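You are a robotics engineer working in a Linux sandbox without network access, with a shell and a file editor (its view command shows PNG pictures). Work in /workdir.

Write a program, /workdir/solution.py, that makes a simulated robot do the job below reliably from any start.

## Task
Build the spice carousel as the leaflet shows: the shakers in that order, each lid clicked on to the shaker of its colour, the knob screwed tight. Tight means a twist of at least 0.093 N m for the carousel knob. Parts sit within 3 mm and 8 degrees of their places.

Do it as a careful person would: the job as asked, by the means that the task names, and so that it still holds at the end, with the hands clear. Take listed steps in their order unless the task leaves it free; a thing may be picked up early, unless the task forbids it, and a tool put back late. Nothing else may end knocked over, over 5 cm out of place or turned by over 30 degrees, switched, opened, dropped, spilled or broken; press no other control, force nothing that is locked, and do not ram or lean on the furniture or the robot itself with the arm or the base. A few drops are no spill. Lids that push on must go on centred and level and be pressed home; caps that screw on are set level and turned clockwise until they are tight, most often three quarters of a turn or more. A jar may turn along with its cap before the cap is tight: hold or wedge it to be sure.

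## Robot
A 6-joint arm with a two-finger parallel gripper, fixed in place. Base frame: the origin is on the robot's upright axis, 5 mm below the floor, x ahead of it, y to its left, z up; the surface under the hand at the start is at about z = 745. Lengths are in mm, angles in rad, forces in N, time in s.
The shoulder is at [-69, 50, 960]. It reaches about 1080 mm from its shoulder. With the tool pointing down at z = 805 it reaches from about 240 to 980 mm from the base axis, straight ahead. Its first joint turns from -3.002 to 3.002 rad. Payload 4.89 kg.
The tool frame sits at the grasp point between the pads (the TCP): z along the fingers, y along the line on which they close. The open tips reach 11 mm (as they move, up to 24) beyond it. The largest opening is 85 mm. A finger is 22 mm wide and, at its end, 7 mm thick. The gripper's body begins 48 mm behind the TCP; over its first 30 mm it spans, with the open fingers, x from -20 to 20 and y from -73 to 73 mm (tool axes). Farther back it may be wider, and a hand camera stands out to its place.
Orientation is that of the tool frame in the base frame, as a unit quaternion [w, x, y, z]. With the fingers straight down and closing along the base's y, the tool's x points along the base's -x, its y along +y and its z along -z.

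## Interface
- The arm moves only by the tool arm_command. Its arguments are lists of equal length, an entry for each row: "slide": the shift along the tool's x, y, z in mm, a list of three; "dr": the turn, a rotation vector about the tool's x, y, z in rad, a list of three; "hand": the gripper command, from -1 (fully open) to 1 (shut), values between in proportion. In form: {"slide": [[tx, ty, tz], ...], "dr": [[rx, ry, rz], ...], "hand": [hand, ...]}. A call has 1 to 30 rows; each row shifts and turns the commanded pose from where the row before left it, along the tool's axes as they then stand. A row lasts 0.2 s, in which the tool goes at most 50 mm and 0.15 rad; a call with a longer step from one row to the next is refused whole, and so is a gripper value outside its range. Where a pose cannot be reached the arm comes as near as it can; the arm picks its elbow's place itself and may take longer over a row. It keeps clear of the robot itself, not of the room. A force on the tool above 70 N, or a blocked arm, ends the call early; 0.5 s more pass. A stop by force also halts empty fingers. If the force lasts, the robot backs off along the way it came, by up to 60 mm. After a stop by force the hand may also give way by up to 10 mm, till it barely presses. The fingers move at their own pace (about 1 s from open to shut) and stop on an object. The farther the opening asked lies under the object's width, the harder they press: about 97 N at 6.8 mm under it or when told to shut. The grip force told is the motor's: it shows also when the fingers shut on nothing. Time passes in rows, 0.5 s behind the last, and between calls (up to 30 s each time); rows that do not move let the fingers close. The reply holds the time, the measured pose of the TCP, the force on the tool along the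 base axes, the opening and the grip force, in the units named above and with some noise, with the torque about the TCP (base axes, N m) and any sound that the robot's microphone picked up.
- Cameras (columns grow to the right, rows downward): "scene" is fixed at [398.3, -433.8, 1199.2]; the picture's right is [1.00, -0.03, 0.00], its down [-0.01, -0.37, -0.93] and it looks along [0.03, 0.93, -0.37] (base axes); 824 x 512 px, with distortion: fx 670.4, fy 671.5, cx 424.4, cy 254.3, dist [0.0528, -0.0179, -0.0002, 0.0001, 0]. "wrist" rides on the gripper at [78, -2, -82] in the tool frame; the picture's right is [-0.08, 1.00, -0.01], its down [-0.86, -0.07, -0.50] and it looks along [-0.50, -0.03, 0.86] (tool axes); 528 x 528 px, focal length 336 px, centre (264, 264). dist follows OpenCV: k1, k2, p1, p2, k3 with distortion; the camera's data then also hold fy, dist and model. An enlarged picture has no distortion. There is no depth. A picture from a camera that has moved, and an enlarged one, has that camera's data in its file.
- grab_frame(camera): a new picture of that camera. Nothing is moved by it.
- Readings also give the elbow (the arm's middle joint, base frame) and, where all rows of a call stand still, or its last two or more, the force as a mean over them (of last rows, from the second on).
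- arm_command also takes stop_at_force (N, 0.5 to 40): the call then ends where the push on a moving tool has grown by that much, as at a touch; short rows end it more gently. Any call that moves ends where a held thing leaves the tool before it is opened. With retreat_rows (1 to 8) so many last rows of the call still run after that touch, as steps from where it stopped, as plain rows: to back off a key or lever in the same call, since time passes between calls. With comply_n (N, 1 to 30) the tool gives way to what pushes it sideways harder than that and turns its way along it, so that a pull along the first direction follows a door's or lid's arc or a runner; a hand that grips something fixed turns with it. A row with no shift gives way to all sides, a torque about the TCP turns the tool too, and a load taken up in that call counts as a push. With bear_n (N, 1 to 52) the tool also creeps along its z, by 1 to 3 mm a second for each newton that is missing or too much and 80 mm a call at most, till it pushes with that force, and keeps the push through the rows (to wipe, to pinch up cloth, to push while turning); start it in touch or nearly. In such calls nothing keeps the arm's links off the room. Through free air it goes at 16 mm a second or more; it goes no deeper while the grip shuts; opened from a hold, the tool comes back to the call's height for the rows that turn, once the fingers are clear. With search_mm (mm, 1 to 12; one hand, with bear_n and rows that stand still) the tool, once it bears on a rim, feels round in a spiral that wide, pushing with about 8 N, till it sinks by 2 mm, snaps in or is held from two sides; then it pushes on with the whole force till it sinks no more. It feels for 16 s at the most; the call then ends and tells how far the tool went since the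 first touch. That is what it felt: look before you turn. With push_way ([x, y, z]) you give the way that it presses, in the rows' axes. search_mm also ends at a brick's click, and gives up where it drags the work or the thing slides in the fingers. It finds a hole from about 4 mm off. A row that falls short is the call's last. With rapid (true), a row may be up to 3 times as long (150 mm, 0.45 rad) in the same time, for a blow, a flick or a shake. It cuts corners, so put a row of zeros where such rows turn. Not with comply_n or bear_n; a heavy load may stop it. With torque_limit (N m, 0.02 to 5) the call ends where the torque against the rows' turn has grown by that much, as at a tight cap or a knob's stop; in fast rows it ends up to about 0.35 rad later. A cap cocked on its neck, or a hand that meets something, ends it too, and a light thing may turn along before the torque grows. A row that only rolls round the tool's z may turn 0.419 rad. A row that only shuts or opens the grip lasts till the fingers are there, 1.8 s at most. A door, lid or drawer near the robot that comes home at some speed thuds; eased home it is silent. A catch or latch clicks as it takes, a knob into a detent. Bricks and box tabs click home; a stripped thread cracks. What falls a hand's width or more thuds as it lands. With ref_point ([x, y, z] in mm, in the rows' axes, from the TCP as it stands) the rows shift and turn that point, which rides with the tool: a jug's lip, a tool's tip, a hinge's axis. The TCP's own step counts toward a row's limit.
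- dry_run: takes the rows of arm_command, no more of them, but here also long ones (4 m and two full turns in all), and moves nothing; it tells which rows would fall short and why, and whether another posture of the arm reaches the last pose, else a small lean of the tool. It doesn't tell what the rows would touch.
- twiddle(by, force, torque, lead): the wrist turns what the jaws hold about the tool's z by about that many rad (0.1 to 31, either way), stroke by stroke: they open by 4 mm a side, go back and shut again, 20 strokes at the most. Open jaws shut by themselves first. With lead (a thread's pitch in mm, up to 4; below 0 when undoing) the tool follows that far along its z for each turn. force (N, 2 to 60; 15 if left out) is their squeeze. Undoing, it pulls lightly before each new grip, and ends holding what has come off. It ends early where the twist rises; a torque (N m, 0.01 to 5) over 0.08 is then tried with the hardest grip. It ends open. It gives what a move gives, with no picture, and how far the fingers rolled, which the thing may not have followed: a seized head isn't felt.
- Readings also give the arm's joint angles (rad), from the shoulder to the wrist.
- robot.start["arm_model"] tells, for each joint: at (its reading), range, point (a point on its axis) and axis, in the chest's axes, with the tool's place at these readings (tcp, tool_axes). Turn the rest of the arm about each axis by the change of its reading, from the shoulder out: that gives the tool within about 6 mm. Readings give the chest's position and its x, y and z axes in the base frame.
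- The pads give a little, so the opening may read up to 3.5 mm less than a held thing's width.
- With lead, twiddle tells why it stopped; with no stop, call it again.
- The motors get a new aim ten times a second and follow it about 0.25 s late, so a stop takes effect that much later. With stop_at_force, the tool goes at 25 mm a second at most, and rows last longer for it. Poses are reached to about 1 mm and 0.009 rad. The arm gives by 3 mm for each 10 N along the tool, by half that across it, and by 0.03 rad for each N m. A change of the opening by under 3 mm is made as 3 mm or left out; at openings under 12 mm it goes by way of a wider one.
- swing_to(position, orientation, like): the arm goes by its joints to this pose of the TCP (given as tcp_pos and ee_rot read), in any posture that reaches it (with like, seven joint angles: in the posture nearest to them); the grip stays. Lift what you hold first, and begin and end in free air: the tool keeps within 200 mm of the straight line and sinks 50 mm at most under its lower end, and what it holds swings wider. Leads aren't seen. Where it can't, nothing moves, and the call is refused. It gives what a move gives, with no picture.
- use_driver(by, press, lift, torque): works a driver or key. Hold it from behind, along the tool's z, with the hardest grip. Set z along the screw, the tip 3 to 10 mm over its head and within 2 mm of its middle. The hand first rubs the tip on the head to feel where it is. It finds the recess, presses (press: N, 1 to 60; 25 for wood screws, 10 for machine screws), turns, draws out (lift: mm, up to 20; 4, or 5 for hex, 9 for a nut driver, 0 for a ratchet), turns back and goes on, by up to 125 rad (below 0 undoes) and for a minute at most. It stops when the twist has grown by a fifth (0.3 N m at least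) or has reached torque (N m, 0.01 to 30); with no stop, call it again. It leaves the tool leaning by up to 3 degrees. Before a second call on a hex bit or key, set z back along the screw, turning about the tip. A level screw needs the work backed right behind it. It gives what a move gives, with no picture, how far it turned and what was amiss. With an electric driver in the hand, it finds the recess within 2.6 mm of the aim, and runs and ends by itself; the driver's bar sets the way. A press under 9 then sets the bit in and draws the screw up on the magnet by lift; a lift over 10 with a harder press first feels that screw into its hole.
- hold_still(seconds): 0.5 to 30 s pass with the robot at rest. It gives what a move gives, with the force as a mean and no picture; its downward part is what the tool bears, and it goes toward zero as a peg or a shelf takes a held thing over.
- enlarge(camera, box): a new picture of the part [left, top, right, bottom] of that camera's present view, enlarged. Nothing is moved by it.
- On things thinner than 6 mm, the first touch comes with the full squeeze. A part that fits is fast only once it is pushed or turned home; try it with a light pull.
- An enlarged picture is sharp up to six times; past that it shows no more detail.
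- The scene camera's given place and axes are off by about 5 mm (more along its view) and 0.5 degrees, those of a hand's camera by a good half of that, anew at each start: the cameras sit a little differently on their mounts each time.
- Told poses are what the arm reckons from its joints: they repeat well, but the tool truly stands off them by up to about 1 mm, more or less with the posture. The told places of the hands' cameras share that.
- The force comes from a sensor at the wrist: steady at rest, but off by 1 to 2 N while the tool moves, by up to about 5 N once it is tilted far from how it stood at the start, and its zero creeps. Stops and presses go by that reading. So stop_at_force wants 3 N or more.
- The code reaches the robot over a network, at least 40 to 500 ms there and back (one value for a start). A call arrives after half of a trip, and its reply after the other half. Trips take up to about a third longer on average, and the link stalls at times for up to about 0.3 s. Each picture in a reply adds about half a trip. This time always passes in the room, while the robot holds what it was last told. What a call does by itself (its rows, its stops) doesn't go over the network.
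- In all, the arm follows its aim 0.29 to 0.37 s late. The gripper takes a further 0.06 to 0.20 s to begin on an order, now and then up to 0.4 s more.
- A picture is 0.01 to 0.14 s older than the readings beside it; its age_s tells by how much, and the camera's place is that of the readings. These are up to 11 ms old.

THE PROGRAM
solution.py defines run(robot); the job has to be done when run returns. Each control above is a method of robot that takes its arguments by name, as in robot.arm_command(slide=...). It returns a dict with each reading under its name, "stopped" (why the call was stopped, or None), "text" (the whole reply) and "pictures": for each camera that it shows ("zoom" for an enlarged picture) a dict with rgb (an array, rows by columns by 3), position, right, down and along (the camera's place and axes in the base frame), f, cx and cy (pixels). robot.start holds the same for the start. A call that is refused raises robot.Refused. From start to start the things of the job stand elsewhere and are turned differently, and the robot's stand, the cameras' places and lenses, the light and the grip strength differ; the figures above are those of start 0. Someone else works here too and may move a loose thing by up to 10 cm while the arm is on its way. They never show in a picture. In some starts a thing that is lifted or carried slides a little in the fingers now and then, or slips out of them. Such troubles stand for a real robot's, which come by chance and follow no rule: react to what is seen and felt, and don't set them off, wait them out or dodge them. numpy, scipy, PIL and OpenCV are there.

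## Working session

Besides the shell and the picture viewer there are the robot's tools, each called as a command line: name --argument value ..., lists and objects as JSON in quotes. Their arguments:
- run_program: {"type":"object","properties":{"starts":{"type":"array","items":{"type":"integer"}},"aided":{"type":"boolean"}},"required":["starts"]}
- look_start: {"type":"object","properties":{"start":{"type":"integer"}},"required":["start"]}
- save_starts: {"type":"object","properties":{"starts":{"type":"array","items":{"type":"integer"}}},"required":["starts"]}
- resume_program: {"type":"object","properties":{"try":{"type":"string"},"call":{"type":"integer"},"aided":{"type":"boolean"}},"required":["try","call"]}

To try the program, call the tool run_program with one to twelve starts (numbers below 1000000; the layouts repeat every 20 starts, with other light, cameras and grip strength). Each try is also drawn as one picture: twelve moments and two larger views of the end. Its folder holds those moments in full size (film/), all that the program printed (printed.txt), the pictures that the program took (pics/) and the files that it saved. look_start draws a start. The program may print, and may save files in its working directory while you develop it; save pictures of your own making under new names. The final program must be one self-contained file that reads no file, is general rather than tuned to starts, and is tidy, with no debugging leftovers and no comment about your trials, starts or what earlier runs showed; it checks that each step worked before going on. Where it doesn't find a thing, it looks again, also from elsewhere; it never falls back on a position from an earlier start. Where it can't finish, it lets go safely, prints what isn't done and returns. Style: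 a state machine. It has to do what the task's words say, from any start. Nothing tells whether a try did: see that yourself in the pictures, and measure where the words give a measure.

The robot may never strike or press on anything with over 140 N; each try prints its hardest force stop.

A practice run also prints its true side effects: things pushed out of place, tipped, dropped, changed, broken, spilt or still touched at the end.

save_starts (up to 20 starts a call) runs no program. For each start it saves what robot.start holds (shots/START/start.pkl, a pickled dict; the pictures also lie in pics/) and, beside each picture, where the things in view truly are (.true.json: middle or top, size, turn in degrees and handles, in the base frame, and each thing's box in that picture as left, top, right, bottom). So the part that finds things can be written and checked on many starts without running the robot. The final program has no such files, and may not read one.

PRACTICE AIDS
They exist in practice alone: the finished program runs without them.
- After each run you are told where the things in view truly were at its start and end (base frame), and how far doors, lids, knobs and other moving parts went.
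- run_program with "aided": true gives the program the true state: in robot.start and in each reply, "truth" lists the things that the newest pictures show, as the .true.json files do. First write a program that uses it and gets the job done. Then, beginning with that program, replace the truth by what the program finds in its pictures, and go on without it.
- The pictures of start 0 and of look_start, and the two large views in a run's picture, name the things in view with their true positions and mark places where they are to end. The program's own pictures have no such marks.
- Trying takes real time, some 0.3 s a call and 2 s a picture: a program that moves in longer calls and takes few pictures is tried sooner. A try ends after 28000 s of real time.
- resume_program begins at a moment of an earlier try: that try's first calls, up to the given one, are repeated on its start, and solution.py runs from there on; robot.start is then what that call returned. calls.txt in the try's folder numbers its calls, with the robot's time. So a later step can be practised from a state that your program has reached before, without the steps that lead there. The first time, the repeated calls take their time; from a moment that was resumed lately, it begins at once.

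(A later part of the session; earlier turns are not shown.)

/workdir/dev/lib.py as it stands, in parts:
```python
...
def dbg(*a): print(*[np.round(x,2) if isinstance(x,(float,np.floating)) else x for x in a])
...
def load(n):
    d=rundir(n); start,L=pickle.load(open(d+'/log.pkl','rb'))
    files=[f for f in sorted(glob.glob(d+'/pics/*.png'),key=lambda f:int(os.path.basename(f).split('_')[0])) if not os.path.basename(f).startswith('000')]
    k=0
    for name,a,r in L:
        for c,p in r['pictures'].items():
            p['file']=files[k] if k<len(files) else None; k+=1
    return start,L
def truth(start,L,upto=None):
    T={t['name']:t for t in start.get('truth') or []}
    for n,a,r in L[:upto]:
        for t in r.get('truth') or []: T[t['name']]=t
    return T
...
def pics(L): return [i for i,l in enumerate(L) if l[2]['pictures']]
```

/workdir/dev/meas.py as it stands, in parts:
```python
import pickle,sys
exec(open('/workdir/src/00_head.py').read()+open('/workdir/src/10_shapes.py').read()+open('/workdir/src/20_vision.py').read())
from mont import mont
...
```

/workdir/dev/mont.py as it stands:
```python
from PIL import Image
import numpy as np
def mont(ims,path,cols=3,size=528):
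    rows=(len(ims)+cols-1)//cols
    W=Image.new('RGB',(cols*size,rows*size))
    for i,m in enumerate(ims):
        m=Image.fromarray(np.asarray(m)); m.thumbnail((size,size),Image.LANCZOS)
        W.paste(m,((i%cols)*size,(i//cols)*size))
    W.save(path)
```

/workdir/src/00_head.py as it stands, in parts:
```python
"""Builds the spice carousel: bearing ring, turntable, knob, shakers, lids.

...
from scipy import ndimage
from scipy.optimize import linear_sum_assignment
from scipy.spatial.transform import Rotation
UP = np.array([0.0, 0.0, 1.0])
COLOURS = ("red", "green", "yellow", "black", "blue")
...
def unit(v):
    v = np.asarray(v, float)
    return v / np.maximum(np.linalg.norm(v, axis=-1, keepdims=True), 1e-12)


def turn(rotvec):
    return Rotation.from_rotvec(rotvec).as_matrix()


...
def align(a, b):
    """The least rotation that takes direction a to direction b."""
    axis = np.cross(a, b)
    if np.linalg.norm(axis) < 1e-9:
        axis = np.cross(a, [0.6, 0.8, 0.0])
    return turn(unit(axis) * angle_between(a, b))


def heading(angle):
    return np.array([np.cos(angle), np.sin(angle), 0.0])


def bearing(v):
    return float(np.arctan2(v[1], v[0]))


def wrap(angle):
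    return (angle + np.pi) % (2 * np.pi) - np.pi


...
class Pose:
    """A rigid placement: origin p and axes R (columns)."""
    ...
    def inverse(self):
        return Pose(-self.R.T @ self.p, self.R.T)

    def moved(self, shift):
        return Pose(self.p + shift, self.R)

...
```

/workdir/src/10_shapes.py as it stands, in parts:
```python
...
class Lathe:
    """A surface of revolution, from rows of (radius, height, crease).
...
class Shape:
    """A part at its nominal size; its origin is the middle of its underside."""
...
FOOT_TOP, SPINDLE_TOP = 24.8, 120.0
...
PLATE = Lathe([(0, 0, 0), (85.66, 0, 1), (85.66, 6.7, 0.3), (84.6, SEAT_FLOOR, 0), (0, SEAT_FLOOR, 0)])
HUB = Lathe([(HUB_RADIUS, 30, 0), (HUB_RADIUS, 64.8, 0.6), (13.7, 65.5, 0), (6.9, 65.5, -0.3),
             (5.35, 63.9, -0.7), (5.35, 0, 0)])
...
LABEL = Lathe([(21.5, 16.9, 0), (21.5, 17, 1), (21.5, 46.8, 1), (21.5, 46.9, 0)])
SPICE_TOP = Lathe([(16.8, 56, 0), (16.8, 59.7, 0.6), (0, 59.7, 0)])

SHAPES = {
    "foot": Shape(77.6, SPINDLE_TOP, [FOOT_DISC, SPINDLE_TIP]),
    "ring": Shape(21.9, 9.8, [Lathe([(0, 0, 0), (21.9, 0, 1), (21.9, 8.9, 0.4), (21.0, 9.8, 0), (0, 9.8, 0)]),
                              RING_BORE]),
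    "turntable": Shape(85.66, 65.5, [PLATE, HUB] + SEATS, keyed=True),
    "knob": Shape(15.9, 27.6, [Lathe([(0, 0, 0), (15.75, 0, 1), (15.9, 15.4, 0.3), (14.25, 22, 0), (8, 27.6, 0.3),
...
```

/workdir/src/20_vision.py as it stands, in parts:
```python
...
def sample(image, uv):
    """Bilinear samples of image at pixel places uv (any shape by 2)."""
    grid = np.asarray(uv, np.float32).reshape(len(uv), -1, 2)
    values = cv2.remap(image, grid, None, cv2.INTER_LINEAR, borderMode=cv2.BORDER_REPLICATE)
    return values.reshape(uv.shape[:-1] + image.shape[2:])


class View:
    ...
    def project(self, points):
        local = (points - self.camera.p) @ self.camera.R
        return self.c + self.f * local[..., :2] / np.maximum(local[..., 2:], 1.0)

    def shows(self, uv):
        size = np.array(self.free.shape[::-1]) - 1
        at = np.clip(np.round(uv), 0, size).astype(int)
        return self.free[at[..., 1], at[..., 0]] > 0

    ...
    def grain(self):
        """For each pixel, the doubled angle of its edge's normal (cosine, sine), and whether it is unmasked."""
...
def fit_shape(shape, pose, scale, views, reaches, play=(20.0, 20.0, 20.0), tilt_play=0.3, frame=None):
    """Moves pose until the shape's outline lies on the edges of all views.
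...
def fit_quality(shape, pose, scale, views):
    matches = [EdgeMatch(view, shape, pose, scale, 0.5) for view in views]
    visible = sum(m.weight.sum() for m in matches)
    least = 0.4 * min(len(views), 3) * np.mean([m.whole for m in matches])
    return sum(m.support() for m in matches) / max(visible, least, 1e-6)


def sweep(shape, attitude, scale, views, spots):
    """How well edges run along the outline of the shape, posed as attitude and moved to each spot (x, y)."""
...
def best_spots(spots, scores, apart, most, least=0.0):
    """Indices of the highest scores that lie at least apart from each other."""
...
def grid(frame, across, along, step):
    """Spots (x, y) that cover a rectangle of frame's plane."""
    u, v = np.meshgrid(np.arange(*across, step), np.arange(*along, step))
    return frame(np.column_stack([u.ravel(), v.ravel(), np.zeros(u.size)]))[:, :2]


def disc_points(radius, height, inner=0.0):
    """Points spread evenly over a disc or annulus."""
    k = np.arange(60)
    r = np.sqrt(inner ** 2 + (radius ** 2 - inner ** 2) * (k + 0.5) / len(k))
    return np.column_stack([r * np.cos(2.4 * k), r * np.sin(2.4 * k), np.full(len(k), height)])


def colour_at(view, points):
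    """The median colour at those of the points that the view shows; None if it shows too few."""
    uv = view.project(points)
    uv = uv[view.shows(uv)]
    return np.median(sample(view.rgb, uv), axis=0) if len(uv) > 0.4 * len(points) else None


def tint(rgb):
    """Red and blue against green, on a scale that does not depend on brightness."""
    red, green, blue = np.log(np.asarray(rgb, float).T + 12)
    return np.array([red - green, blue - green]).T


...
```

View /workdir/v/a.png

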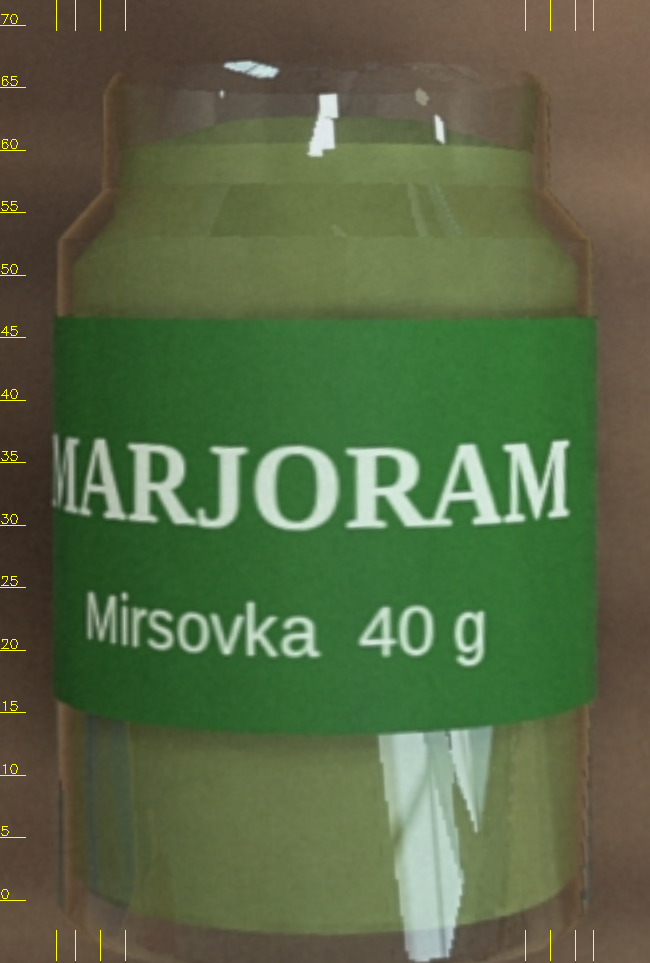

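```bash
cd /workdir/src && python3 - <<'EOF'
p='10_shapes.py'; s=open(p).read()
s=s.replace('''SPICE_TOP = Lathe([(16.8, 56, 0), (16.8, 59.7, 0.6), (0, 59.7, 0)])
''','''SPICE_TOP = Lathe([(16.8, 56.5, 0), (16.8, 59.7, 0.6), (0, 59.7, 0)])
SPICE_BODY = [Lathe([(0, 2.4, 0), (20.2, 2.4, 0.3), (20.2, 15, 0)]), Lathe([(20.2, 48, 0), (20.2, 52.5, 0), (16.8, 56.5, 0)])]
GLASS = [Lathe([(0, 0, 0), (21.3, 0, 0), (21.3, 15, 0)]), Lathe([(21.3, 48, 0), (21.3, 53, 0), (17.7, 57, 0)]),
         Lathe([(17.7, 57, 0), (17.7, 66, 0), (0, 66, 0)])]
''')
s=s.rstrip()+'''
FILLED_SHAKER = Shape(21.5, 66.6, [LABEL, SPICE_TOP] + SPICE_BODY)
SHAKER_ENDS = Shape(21.5, 66.6, [SPICE_TOP] + SPICE_BODY + GLASS)


class Part:
    """A part of the kit where it was last seen. Only shakers and lids have a colour."""

    def __init__(self, kind, pose, quality=0.0, colour=None):
        self.kind, self.pose, self.quality, self.colour = kind, pose, quality, colour
        self.shape = SHAPES[kind]

    @property
    def name(self):
        return f"{self.colour} {self.kind}" if self.colour else self.kind

    def middle(self, scale):
        return self.pose.p + 0.5 * self.shape.height * scale * self.pose.axis


def pivoted(pose, height, axis):
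    """The pose turned to this axis about the point at height on its own."""
    return Pose(pose.p + height * (pose.axis - axis), align(pose.axis, axis) @ pose.R)


'''
open(p,'w').write(s)
p='00_head.py'; s=open(p).read().replace('import linear_sum_assignment','import linear_sum_assignment, minimize'); open(p,'w').write(s)
EOF
cat > 22_find.py <<'EOF'
def colour_costs(shade):
    """How unlike each of COLOURS a tint is, once the light's own tint is taken out."""
    hues = np.radians([-2.0, -138.0, -76.0, 0.0, 140.0])
    chroma = np.linalg.norm(shade)
    costs = np.abs(wrap(hues - bearing(shade))) + 3 * max(0.0, 0.6 - chroma)
    costs[COLOURS.index("black")] = 2.2 * chroma
    return costs


def name_colours(shades):
    """Gives each of five tints a colour of its own; None if one of them is unclear."""
    costs = np.array([colour_costs(shade) for shade in shades])
    rows, columns = linear_sum_assignment(costs)
    return [COLOURS[c] for c in columns] if costs[rows, columns].max() < 1.1 else None


def find_leaflet(view, frame):
    """The leaflet's frame (middle of its lower edge, y up the sheet), from its ruled lines."""
    share = np.linspace(0.03, 0.97, 24)
    ruling = np.array([(x, 7.5 + 262 * s, 0) for x in (-201.5, -101.5, 0, 101.5, 201.5) for s in share]
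                      + [(403 * s - 201.5, y, 0) for y in (7.5, 94.5, 182.2, 269.7) for s in share])
    grey = np.log(cv2.GaussianBlur(view.rgb.astype(np.float32).mean(axis=2), (0, 0), 0.7) + 10)
    ink = np.minimum(cv2.morphologyEx(grey, cv2.MORPH_BLACKHAT, np.ones((5, 5))), 0.15) * view.free
    ink = cv2.GaussianBlur(ink, (0, 0), 1.3) - cv2.GaussianBlur(ink, (0, 0), 4.5)

    def sheet(u, v, yaw, lean=30.0, z=-3.0):
        return frame @ Pose([u, v, z], turn(UP * np.radians(yaw)) @ turn([np.radians(90 - lean), 0, 0]))

    def misfit(numbers):
        return -sample(ink, view.project(sheet(*numbers)(ruling))).mean()

    guesses = []
    offsets = np.arange(-80, 81, 2.0)
    for v, yaw in itertools.product(np.arange(120, 200, 2.5), np.arange(-9, 9.1, 1.0)):
        lines = sheet(0, v, yaw)(ruling) + offsets[:, None, None] * frame.R[:, 0]
        scores = sample(ink, view.project(lines)).mean(axis=1)
        guesses.append((scores.max(), offsets[scores.argmax()], v, yaw))
    fits = []
    for guess in sorted(guesses)[-4:]:
        first = np.array([*guess[1:], 30.0, -3.0])
        fits.append(minimize(misfit, first, method="Nelder-Mead",
                             options={"initial_simplex": first + np.eye(6, 5), "xatol": 0.05}))
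    best = min(fits, key=lambda fit: fit.fun)
    dbg("leaflet", best.x, -best.fun * 100)
    return sheet(*best.x) if best.fun < -0.012 else None


def read_leaflet(view, sheet):
    """The colours in the order of steps 5 to 9, and those of the seats, anticlockwise from the front one."""
    def colours(places, radius):
        found = [colour_at(view, sheet(disc_points(radius, 0) + [x, y, 0])) for x, y in places]
        return None if any(rgb is None for rgb in found) else tint(found)

    paper = colours([(110, 280), (160, 280), (110, 15), (193, 15)], 3)
    steps = colours([(-112, 170.5), (-11, 170.5), (90, 170.5), (191.3, 170.3), (-112, 82)], 2.3)
    seats = colours([(151.3, 45) + 23 * heading(k * 2 * np.pi / 5 - np.pi / 2)[:2] for k in range(5)], 5)
    if paper is None or steps is None or seats is None:
        return None, None
    dbg("leaflet tints", (steps - np.median(paper, axis=0)).round(1).tolist(), (seats - np.median(paper, axis=0)).round(1).tolist())
    return name_colours(steps - np.median(paper, axis=0)), name_colours(seats - np.median(paper, axis=0))


def part_tint(part, scale, views):
    """The tint of a shaker's label, or of another part's upper face, in the views with the least glare."""
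    tints = []
    for view in views:
        eye = part.pose.inverse()(view.camera.p)
        sideways = np.hypot(eye[0], eye[1]) / np.linalg.norm(eye)
        if part.kind == "shaker" and sideways < 0.25:
            continue
        if part.kind == "shaker" or sideways > 0.9:
            low, high = (21, 42) if part.kind == "shaker" else (0.2 * part.shape.height, 0.6 * part.shape.height)
            points = np.array([part.shape.radius * heading(bearing(eye) + a) + h * UP
                               for a in np.linspace(-0.8, 0.8, 9) for h in np.linspace(low, high, 8)])
        else:
            points = disc_points(0.8 * part.shape.radius, part.shape.height * (eye[2] > 0), 0.45 * part.shape.radius)
        rgb = colour_at(view, part.pose(points * scale))
        if rgb is not None:
            tints.append(tint(rgb))
    if not tints:
        return None
    return np.median(tints, axis=0)


def busy_spots(views, spots, z):
    """Those of the spots that have sharp edges near them at about height z."""
    total, count = 0.0, 1e-6
    points = np.column_stack([spots, np.full(len(spots), z)])
    for view in views:
        blur = 16 * view.f / (view.camera.p[2] - z)
        field = view.grain[..., :2]
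        strong = field * (np.linalg.norm(field, axis=2, keepdims=True) > 0.4)
        mixed = (cv2.GaussianBlur(np.linalg.norm(strong, axis=2), (0, 0), blur)
                 - np.linalg.norm(cv2.GaussianBlur(strong, (0, 0), blur), axis=2))
        uv = view.project(points)
        seen = view.shows(uv)
        total, count = total + ndimage.map_coordinates(mixed, uv.T[::-1], order=0) * seen, count + seen
    return spots[total / count > 0.012]


def find_turntable(views, spots, z, scale):
    round_parts = Shape(85.66, 65.5, [PLATE, HUB])
    scores = sweep(round_parts, Pose([0, 0, z]), scale, views, spots)
    fits = [fit_turntable(Pose([*spots[i], z]), scale, views) for i in best_spots(spots, scores, 25, 4, 0.08)]
    pose, quality = max(fits, key=lambda fit: fit[1], default=(None, 0.0))
    return Part("turntable", pose, quality) if quality > 0.3 else None


def fit_turntable(pose, scale, views, **freedom):
    """Like fit_shape, but the seats may stand at any angle."""
    shape = SHAPES["turntable"]
    spun = [Pose(pose.p, pose.R @ turn(UP * a)) for a in np.arange(-0.5, 0.5, 1 / 24) * 2 * np.pi / 5]
    pose = max(spun, key=lambda p: fit_shape(shape, p, scale, views, [2.0], **freedom)[1])
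    return fit_shape(shape, pose, scale, views, [3, 2, 2, 1.5, 1, 1, 0.5, 0.5], **freedom)


def fit_loose(kind, pose, scale, views):
    """Fits a loose part that may lean on the board's edge or, if a lying shaker, point either way."""
    shape = SHAPES[kind]
    if kind == "turntable":
        return fit_turntable(pose, scale, views)
    reaches = [4, 3, 2, 2, 1.5, 1, 1, 0.5, 0.5]
    fits = [fit_shape(shape, pose, scale, views, reaches)]
    if kind == "shaker" and fits[0][0].tilt > 0.8:
        fits.append(fit_shape(shape, pivoted(fits[0][0], 31.9 * scale, -fits[0][0].axis), scale, views, reaches[4:]))
        return max(fits, key=lambda fit: fit_quality(SHAKER_ENDS, fit[0], scale, views))
    if fits[0][1] < 0.72 and kind != "shaker":
        for side in np.vstack([pose.R.T[:2], -pose.R.T[:2]]):
            leaning = pivoted(pose, 0.7 * shape.height * scale, unit(pose.axis + 0.3 * side))
            fits.append(fit_shape(shape, leaning, scale, views, reaches))
    return max(fits, key=lambda fit: fit[1])


def sightings(views, spots, levels, scale, frame, lies):
    """Parts whose outlines fit the views; lies lists the kinds, each with the tilt that it may rest at."""
    found = []
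    for kind, tilt in lies:
        shape = FILLED_SHAKER if kind == "shaker" else SHAPES[kind]
        half = 0.5 * shape.height * scale
        lying = 1 < tilt < 2
        attitudes = []
        for level, a in itertools.product(levels, np.arange(0, 2 * np.pi, 2 * np.pi / 13) if lying else [0.0]):
            R = frame.R @ turn(UP * a) @ turn([0, tilt, 0])
            attitudes.append(Pose((level + (shape.radius * scale if lying else half)) * UP - half * R[:, 2], R))
        scores = np.array([sweep(shape, attitude, scale, views, spots) for attitude in attitudes])
        for i in best_spots(spots, scores.max(axis=0), 25, 16, 0.14):
            pose = attitudes[scores[:, i].argmax()].moved([*spots[i], 0])
            near = [view for view in views if view.shows(view.project(pose.p))]
            if near:
                found.append(Part(kind, *fit_loose(kind, pose, scale, near)))
                found[-1].sweep = scores[:, i].max()
    return found


EOF
cd ../dev; cat > t5.py <<'EOF'
from lib import *
C=pickle.load(open('cal7.pkl','rb'))
for n in sys.argv[1:]:
    s,L=load(n); P=pics(L); T=truth(s,L); fr,b,sc,e=C[n]; fr=Pose(*fr); e=Pose(*e)
    V=[view(s,L,i,e) for i in P[1:9]]
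    t=time.time()
    for k in (14,15):
        a=view(s,L,P[k],e); sh=find_leaflet(a,fr); print(read_leaflet(a,sh),time.time()-t)
    cast=np.median([tint(c) for c in (colour_at(v,fr(disc_points(65,FOOT_TOP))) for v in V) if c is not None],axis=0)
    g=grid(fr,(-450,600),(-350,300),2.5); sp=busy_spots(V,g,fr.p[2]+15); print(len(g),len(sp),cast)
    tt=find_turntable(V,sp,fr.p[2],sc); print(tt.pose.p,tt.quality,T['spice turntable']['centre'],time.time()-t)
    l=fr.inverse()(np.pad(sp,((0,0),(0,1))))
    sp=sp[(np.hypot(*l.T[:2])>90)&(np.linalg.norm(sp-tt.pose.p[:2],axis=1)>90)&((abs(l[:,0])>225)|(l[:,1]<140))]
    F=sightings(V,sp,fr.p[2]-np.array([0,8.5]),sc,fr,[('ring',0),('lid',0),('knob',0),('shaker',0),('shaker',np.pi/2)])
    print(len(sp),time.time()-t)
    rows={}
    for p in F:
        m=p.middle(sc); k=min(T,key=lambda k:np.linalg.norm(m[:2]-T[k]['centre'][:2])); d=np.linalg.norm(m-T[k]['centre'])
        rows.setdefault(k if d<40 else 'NONE',[]).append((p.quality,p,d))
    for k,r in rows.items():
        r.sort(key=lambda x:-x[0]); p=r[0][1]
        print(f'{k[:18]:18s}',T.get(k,{}).get('tilt'),part_tint(p,sc,V)-cast,' | '.join(f'{p.kind} q{q:.2f} s{p.sweep:.2f} d{d:.0f} t{np.degrees(p.pose.tilt):.0f}' for q,p,d in r[:2]))
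EOF
python3 t5.py 7_8 7_12
```

```text
leaflet [ -4.05 159.3    1.55  30.02  -4.35] 3.24
leaflet tints [[0.8, -0.2], [-0.2, -0.4], [0.2, -0.6], [0.0, -0.1], [-0.1, 0.3]] [[1.1, -0.1], [-0.6, -0.5], [0.3, -1.4], [-0.0, 0.0], [-0.4, 0.7]]
(None, ['red', 'green', 'yellow', 'black', 'blue']) 0.38556885719299316
leaflet [ -4.1  159.05   1.54  30.23  -3.83] 3.7
leaflet tints [[1.0, -0.2], [-0.4, -0.5], [0.2, -0.9], [0.0, 0.0], [-0.2, 0.3]] [[1.2, -0.1], [-0.7, -0.6], [0.3, -1.7], [-0.1, 0.1], [-0.5, 0.7]]
(['red', 'green', 'yellow', 'black', 'blue'], ['red', 'green', 'yellow', 'black', 'blue']) 0.7610867023468018
109200 52945 [ 0.03 -0.1 ]
[353.73 666.1  744.72] 0.5304538560306967 [353.0, 665.0, 776.0] 9.3039391040802
33327 58.88136386871338
blue shaker lid    16 [-0.38  0.6 ] lid q0.74 s0.74 d1 t8 | ring q0.52 s0.57 d2 t15
bearing ring       24 [ 0.24 -0.95] ring q0.65 s0.55 d2 t22 | lid q0.65 s0.55 d1 t20
green shaker lid   0 [-0.62 -0.53] lid q0.73 s0.71 d1 t3 | ring q0.52 s0.48 d1 t4
red shaker lid     19 [ 1.2  -0.47] lid q0.72 s0.62 d0 t17 | ring q0.49 s0.48 d1 t12
black shaker lid   0 [0.01 0.02] lid q0.71 s0.69 d2 t9 | ring q0.52 s0.44 d2 t3
yellow shaker lid  15 [ 0.03 -1.04] lid q0.64 s0.64 d2 t19 | ring q0.46 s0.43 d2 t5
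NONE               None [ 0.39 -0.18] lid q0.35 s0.34 d46 t16 | shaker q0.35 s0.16 d51 t99
carousel knob      0 [ 0.41 -0.4 ] knob q0.66 s0.62 d2 t5 | lid q0.28 s0.30 d6 t14
green marjoram sha 0 [-0.33 -0.77] shaker q0.65 s0.54 d2 t1 | lid q0.41 s0.39 d23 t2
yellow caraway sha 0 [ 0.26 -1.02] shaker q0.54 s0.47 d2 t1 | lid q0.38 s0.28 d25 t9
red paprika shaker 0 [ 1.14 -0.23] shaker q0.67 s0.57 d2 t1 | lid q0.42 s0.33 d22 t2
black pepper shake 0 [ 0.16 -0.16] shaker q0.65 s0.56 d2 t1 | lid q0.46 s0.34 d23 t4
blue garlic shaker 0 [-0.12  0.3 ] shaker q0.63 s0.45 d2 t1 | lid q0.39 s0.27 d23 t1
leaflet [ -0.61 153.55  -0.    30.16  -3.87] 3.32
leaflet tints [[0.8, 0.1], [-0.3, -0.4], [0.2, -0.5], [0.1, -0.0], [-0.3, 0.4]] [[1.3, 0.4], [-0.6, -0.7], [0.3, -1.1], [0.0, 0.1], [-0.6, 0.5]]
(['red', 'green', 'yellow', 'black', 'blue'], ['red', 'green', 'yellow', 'black', 'blue']) 0.44026827812194824
leaflet [ -0.47 153.47   0.06  30.17  -3.58] 4.36
leaflet tints [[0.9, 0.1], [-0.4, -0.4], [0.3, -0.8], [0.0, 0.0], [-0.3, 0.4]] [[1.2, 0.1], [-0.6, -0.6], [0.3, -1.3], [0.0, 0.1], [-0.5, 0.6]]
(['red', 'green', 'yellow', 'black', 'blue'], ['red', 'green', 'yellow', 'black', 'blue']) 0.8776984214782715
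109200 49493 [ 0.03 -0.13]
[658.89 304.82 739.78] 0.5771268098819201 [658.0, 305.0, 771.0] 10.731925964355469
29929 58.804213762283325
bearing ring       0 [ 0.31 -1.33] ring q0.73 s0.68 d1 t1 | lid q0.72 s0.64 d2 t4
blue shaker lid    20 [-0.56  0.57] lid q0.77 s0.70 d2 t19 | ring q0.57 s0.51 d3 t15
red shaker lid     0 [1.26 0.09] lid q0.75 s0.69 d0 t6 | ring q0.51 s0.46 d1 t6
green shaker lid   16 [-0.52 -0.67] lid q0.75 s0.61 d2 t8 | ring q0.49 s0.45 d2 t10
yellow shaker lid  0 [ 0.06 -0.75] lid q0.75 s0.69 d2 t2 | ring q0.51 s0.43 d2 t10
black shaker lid   0 [ 0.08 -0.01] lid q0.71 s0.61 d3 t6 | ring q0.47 s0.39 d3 t6
blue garlic shaker 0 [-0.29  0.53] shaker q0.69 s0.54 d4 t1 | lid q0.49 s0.37 d18 t3
green marjoram sha 0 [-0.52 -0.82] shaker q0.68 s0.53 d2 t0 | lid q0.42 s0.35 d22 t2
yellow caraway sha 90 [ 0.23 -1.73] shaker q0.57 s0.39 d3 t92 | knob q0.44 s0.36 d9 t13
red paprika shaker 0 [ 1.39 -0.36] shaker q0.73 s0.63 d2 t0 | lid q0.38 s0.33 d20 t10
black pepper shake 90 [ 0.06 -0.05] shaker q0.64 s0.47 d3 t92 | lid q0.44 s0.21 d11 t16
carousel knob      0 [ 0.4  -0.33] knob q0.68 s0.48 d2 t1 | lid q0.29 s0.24 d7 t19
NONE               None [ 0.22 -0.27] knob q0.30 s0.16 d257 t18 | lid q0.27 s0.19 d59 t4
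```

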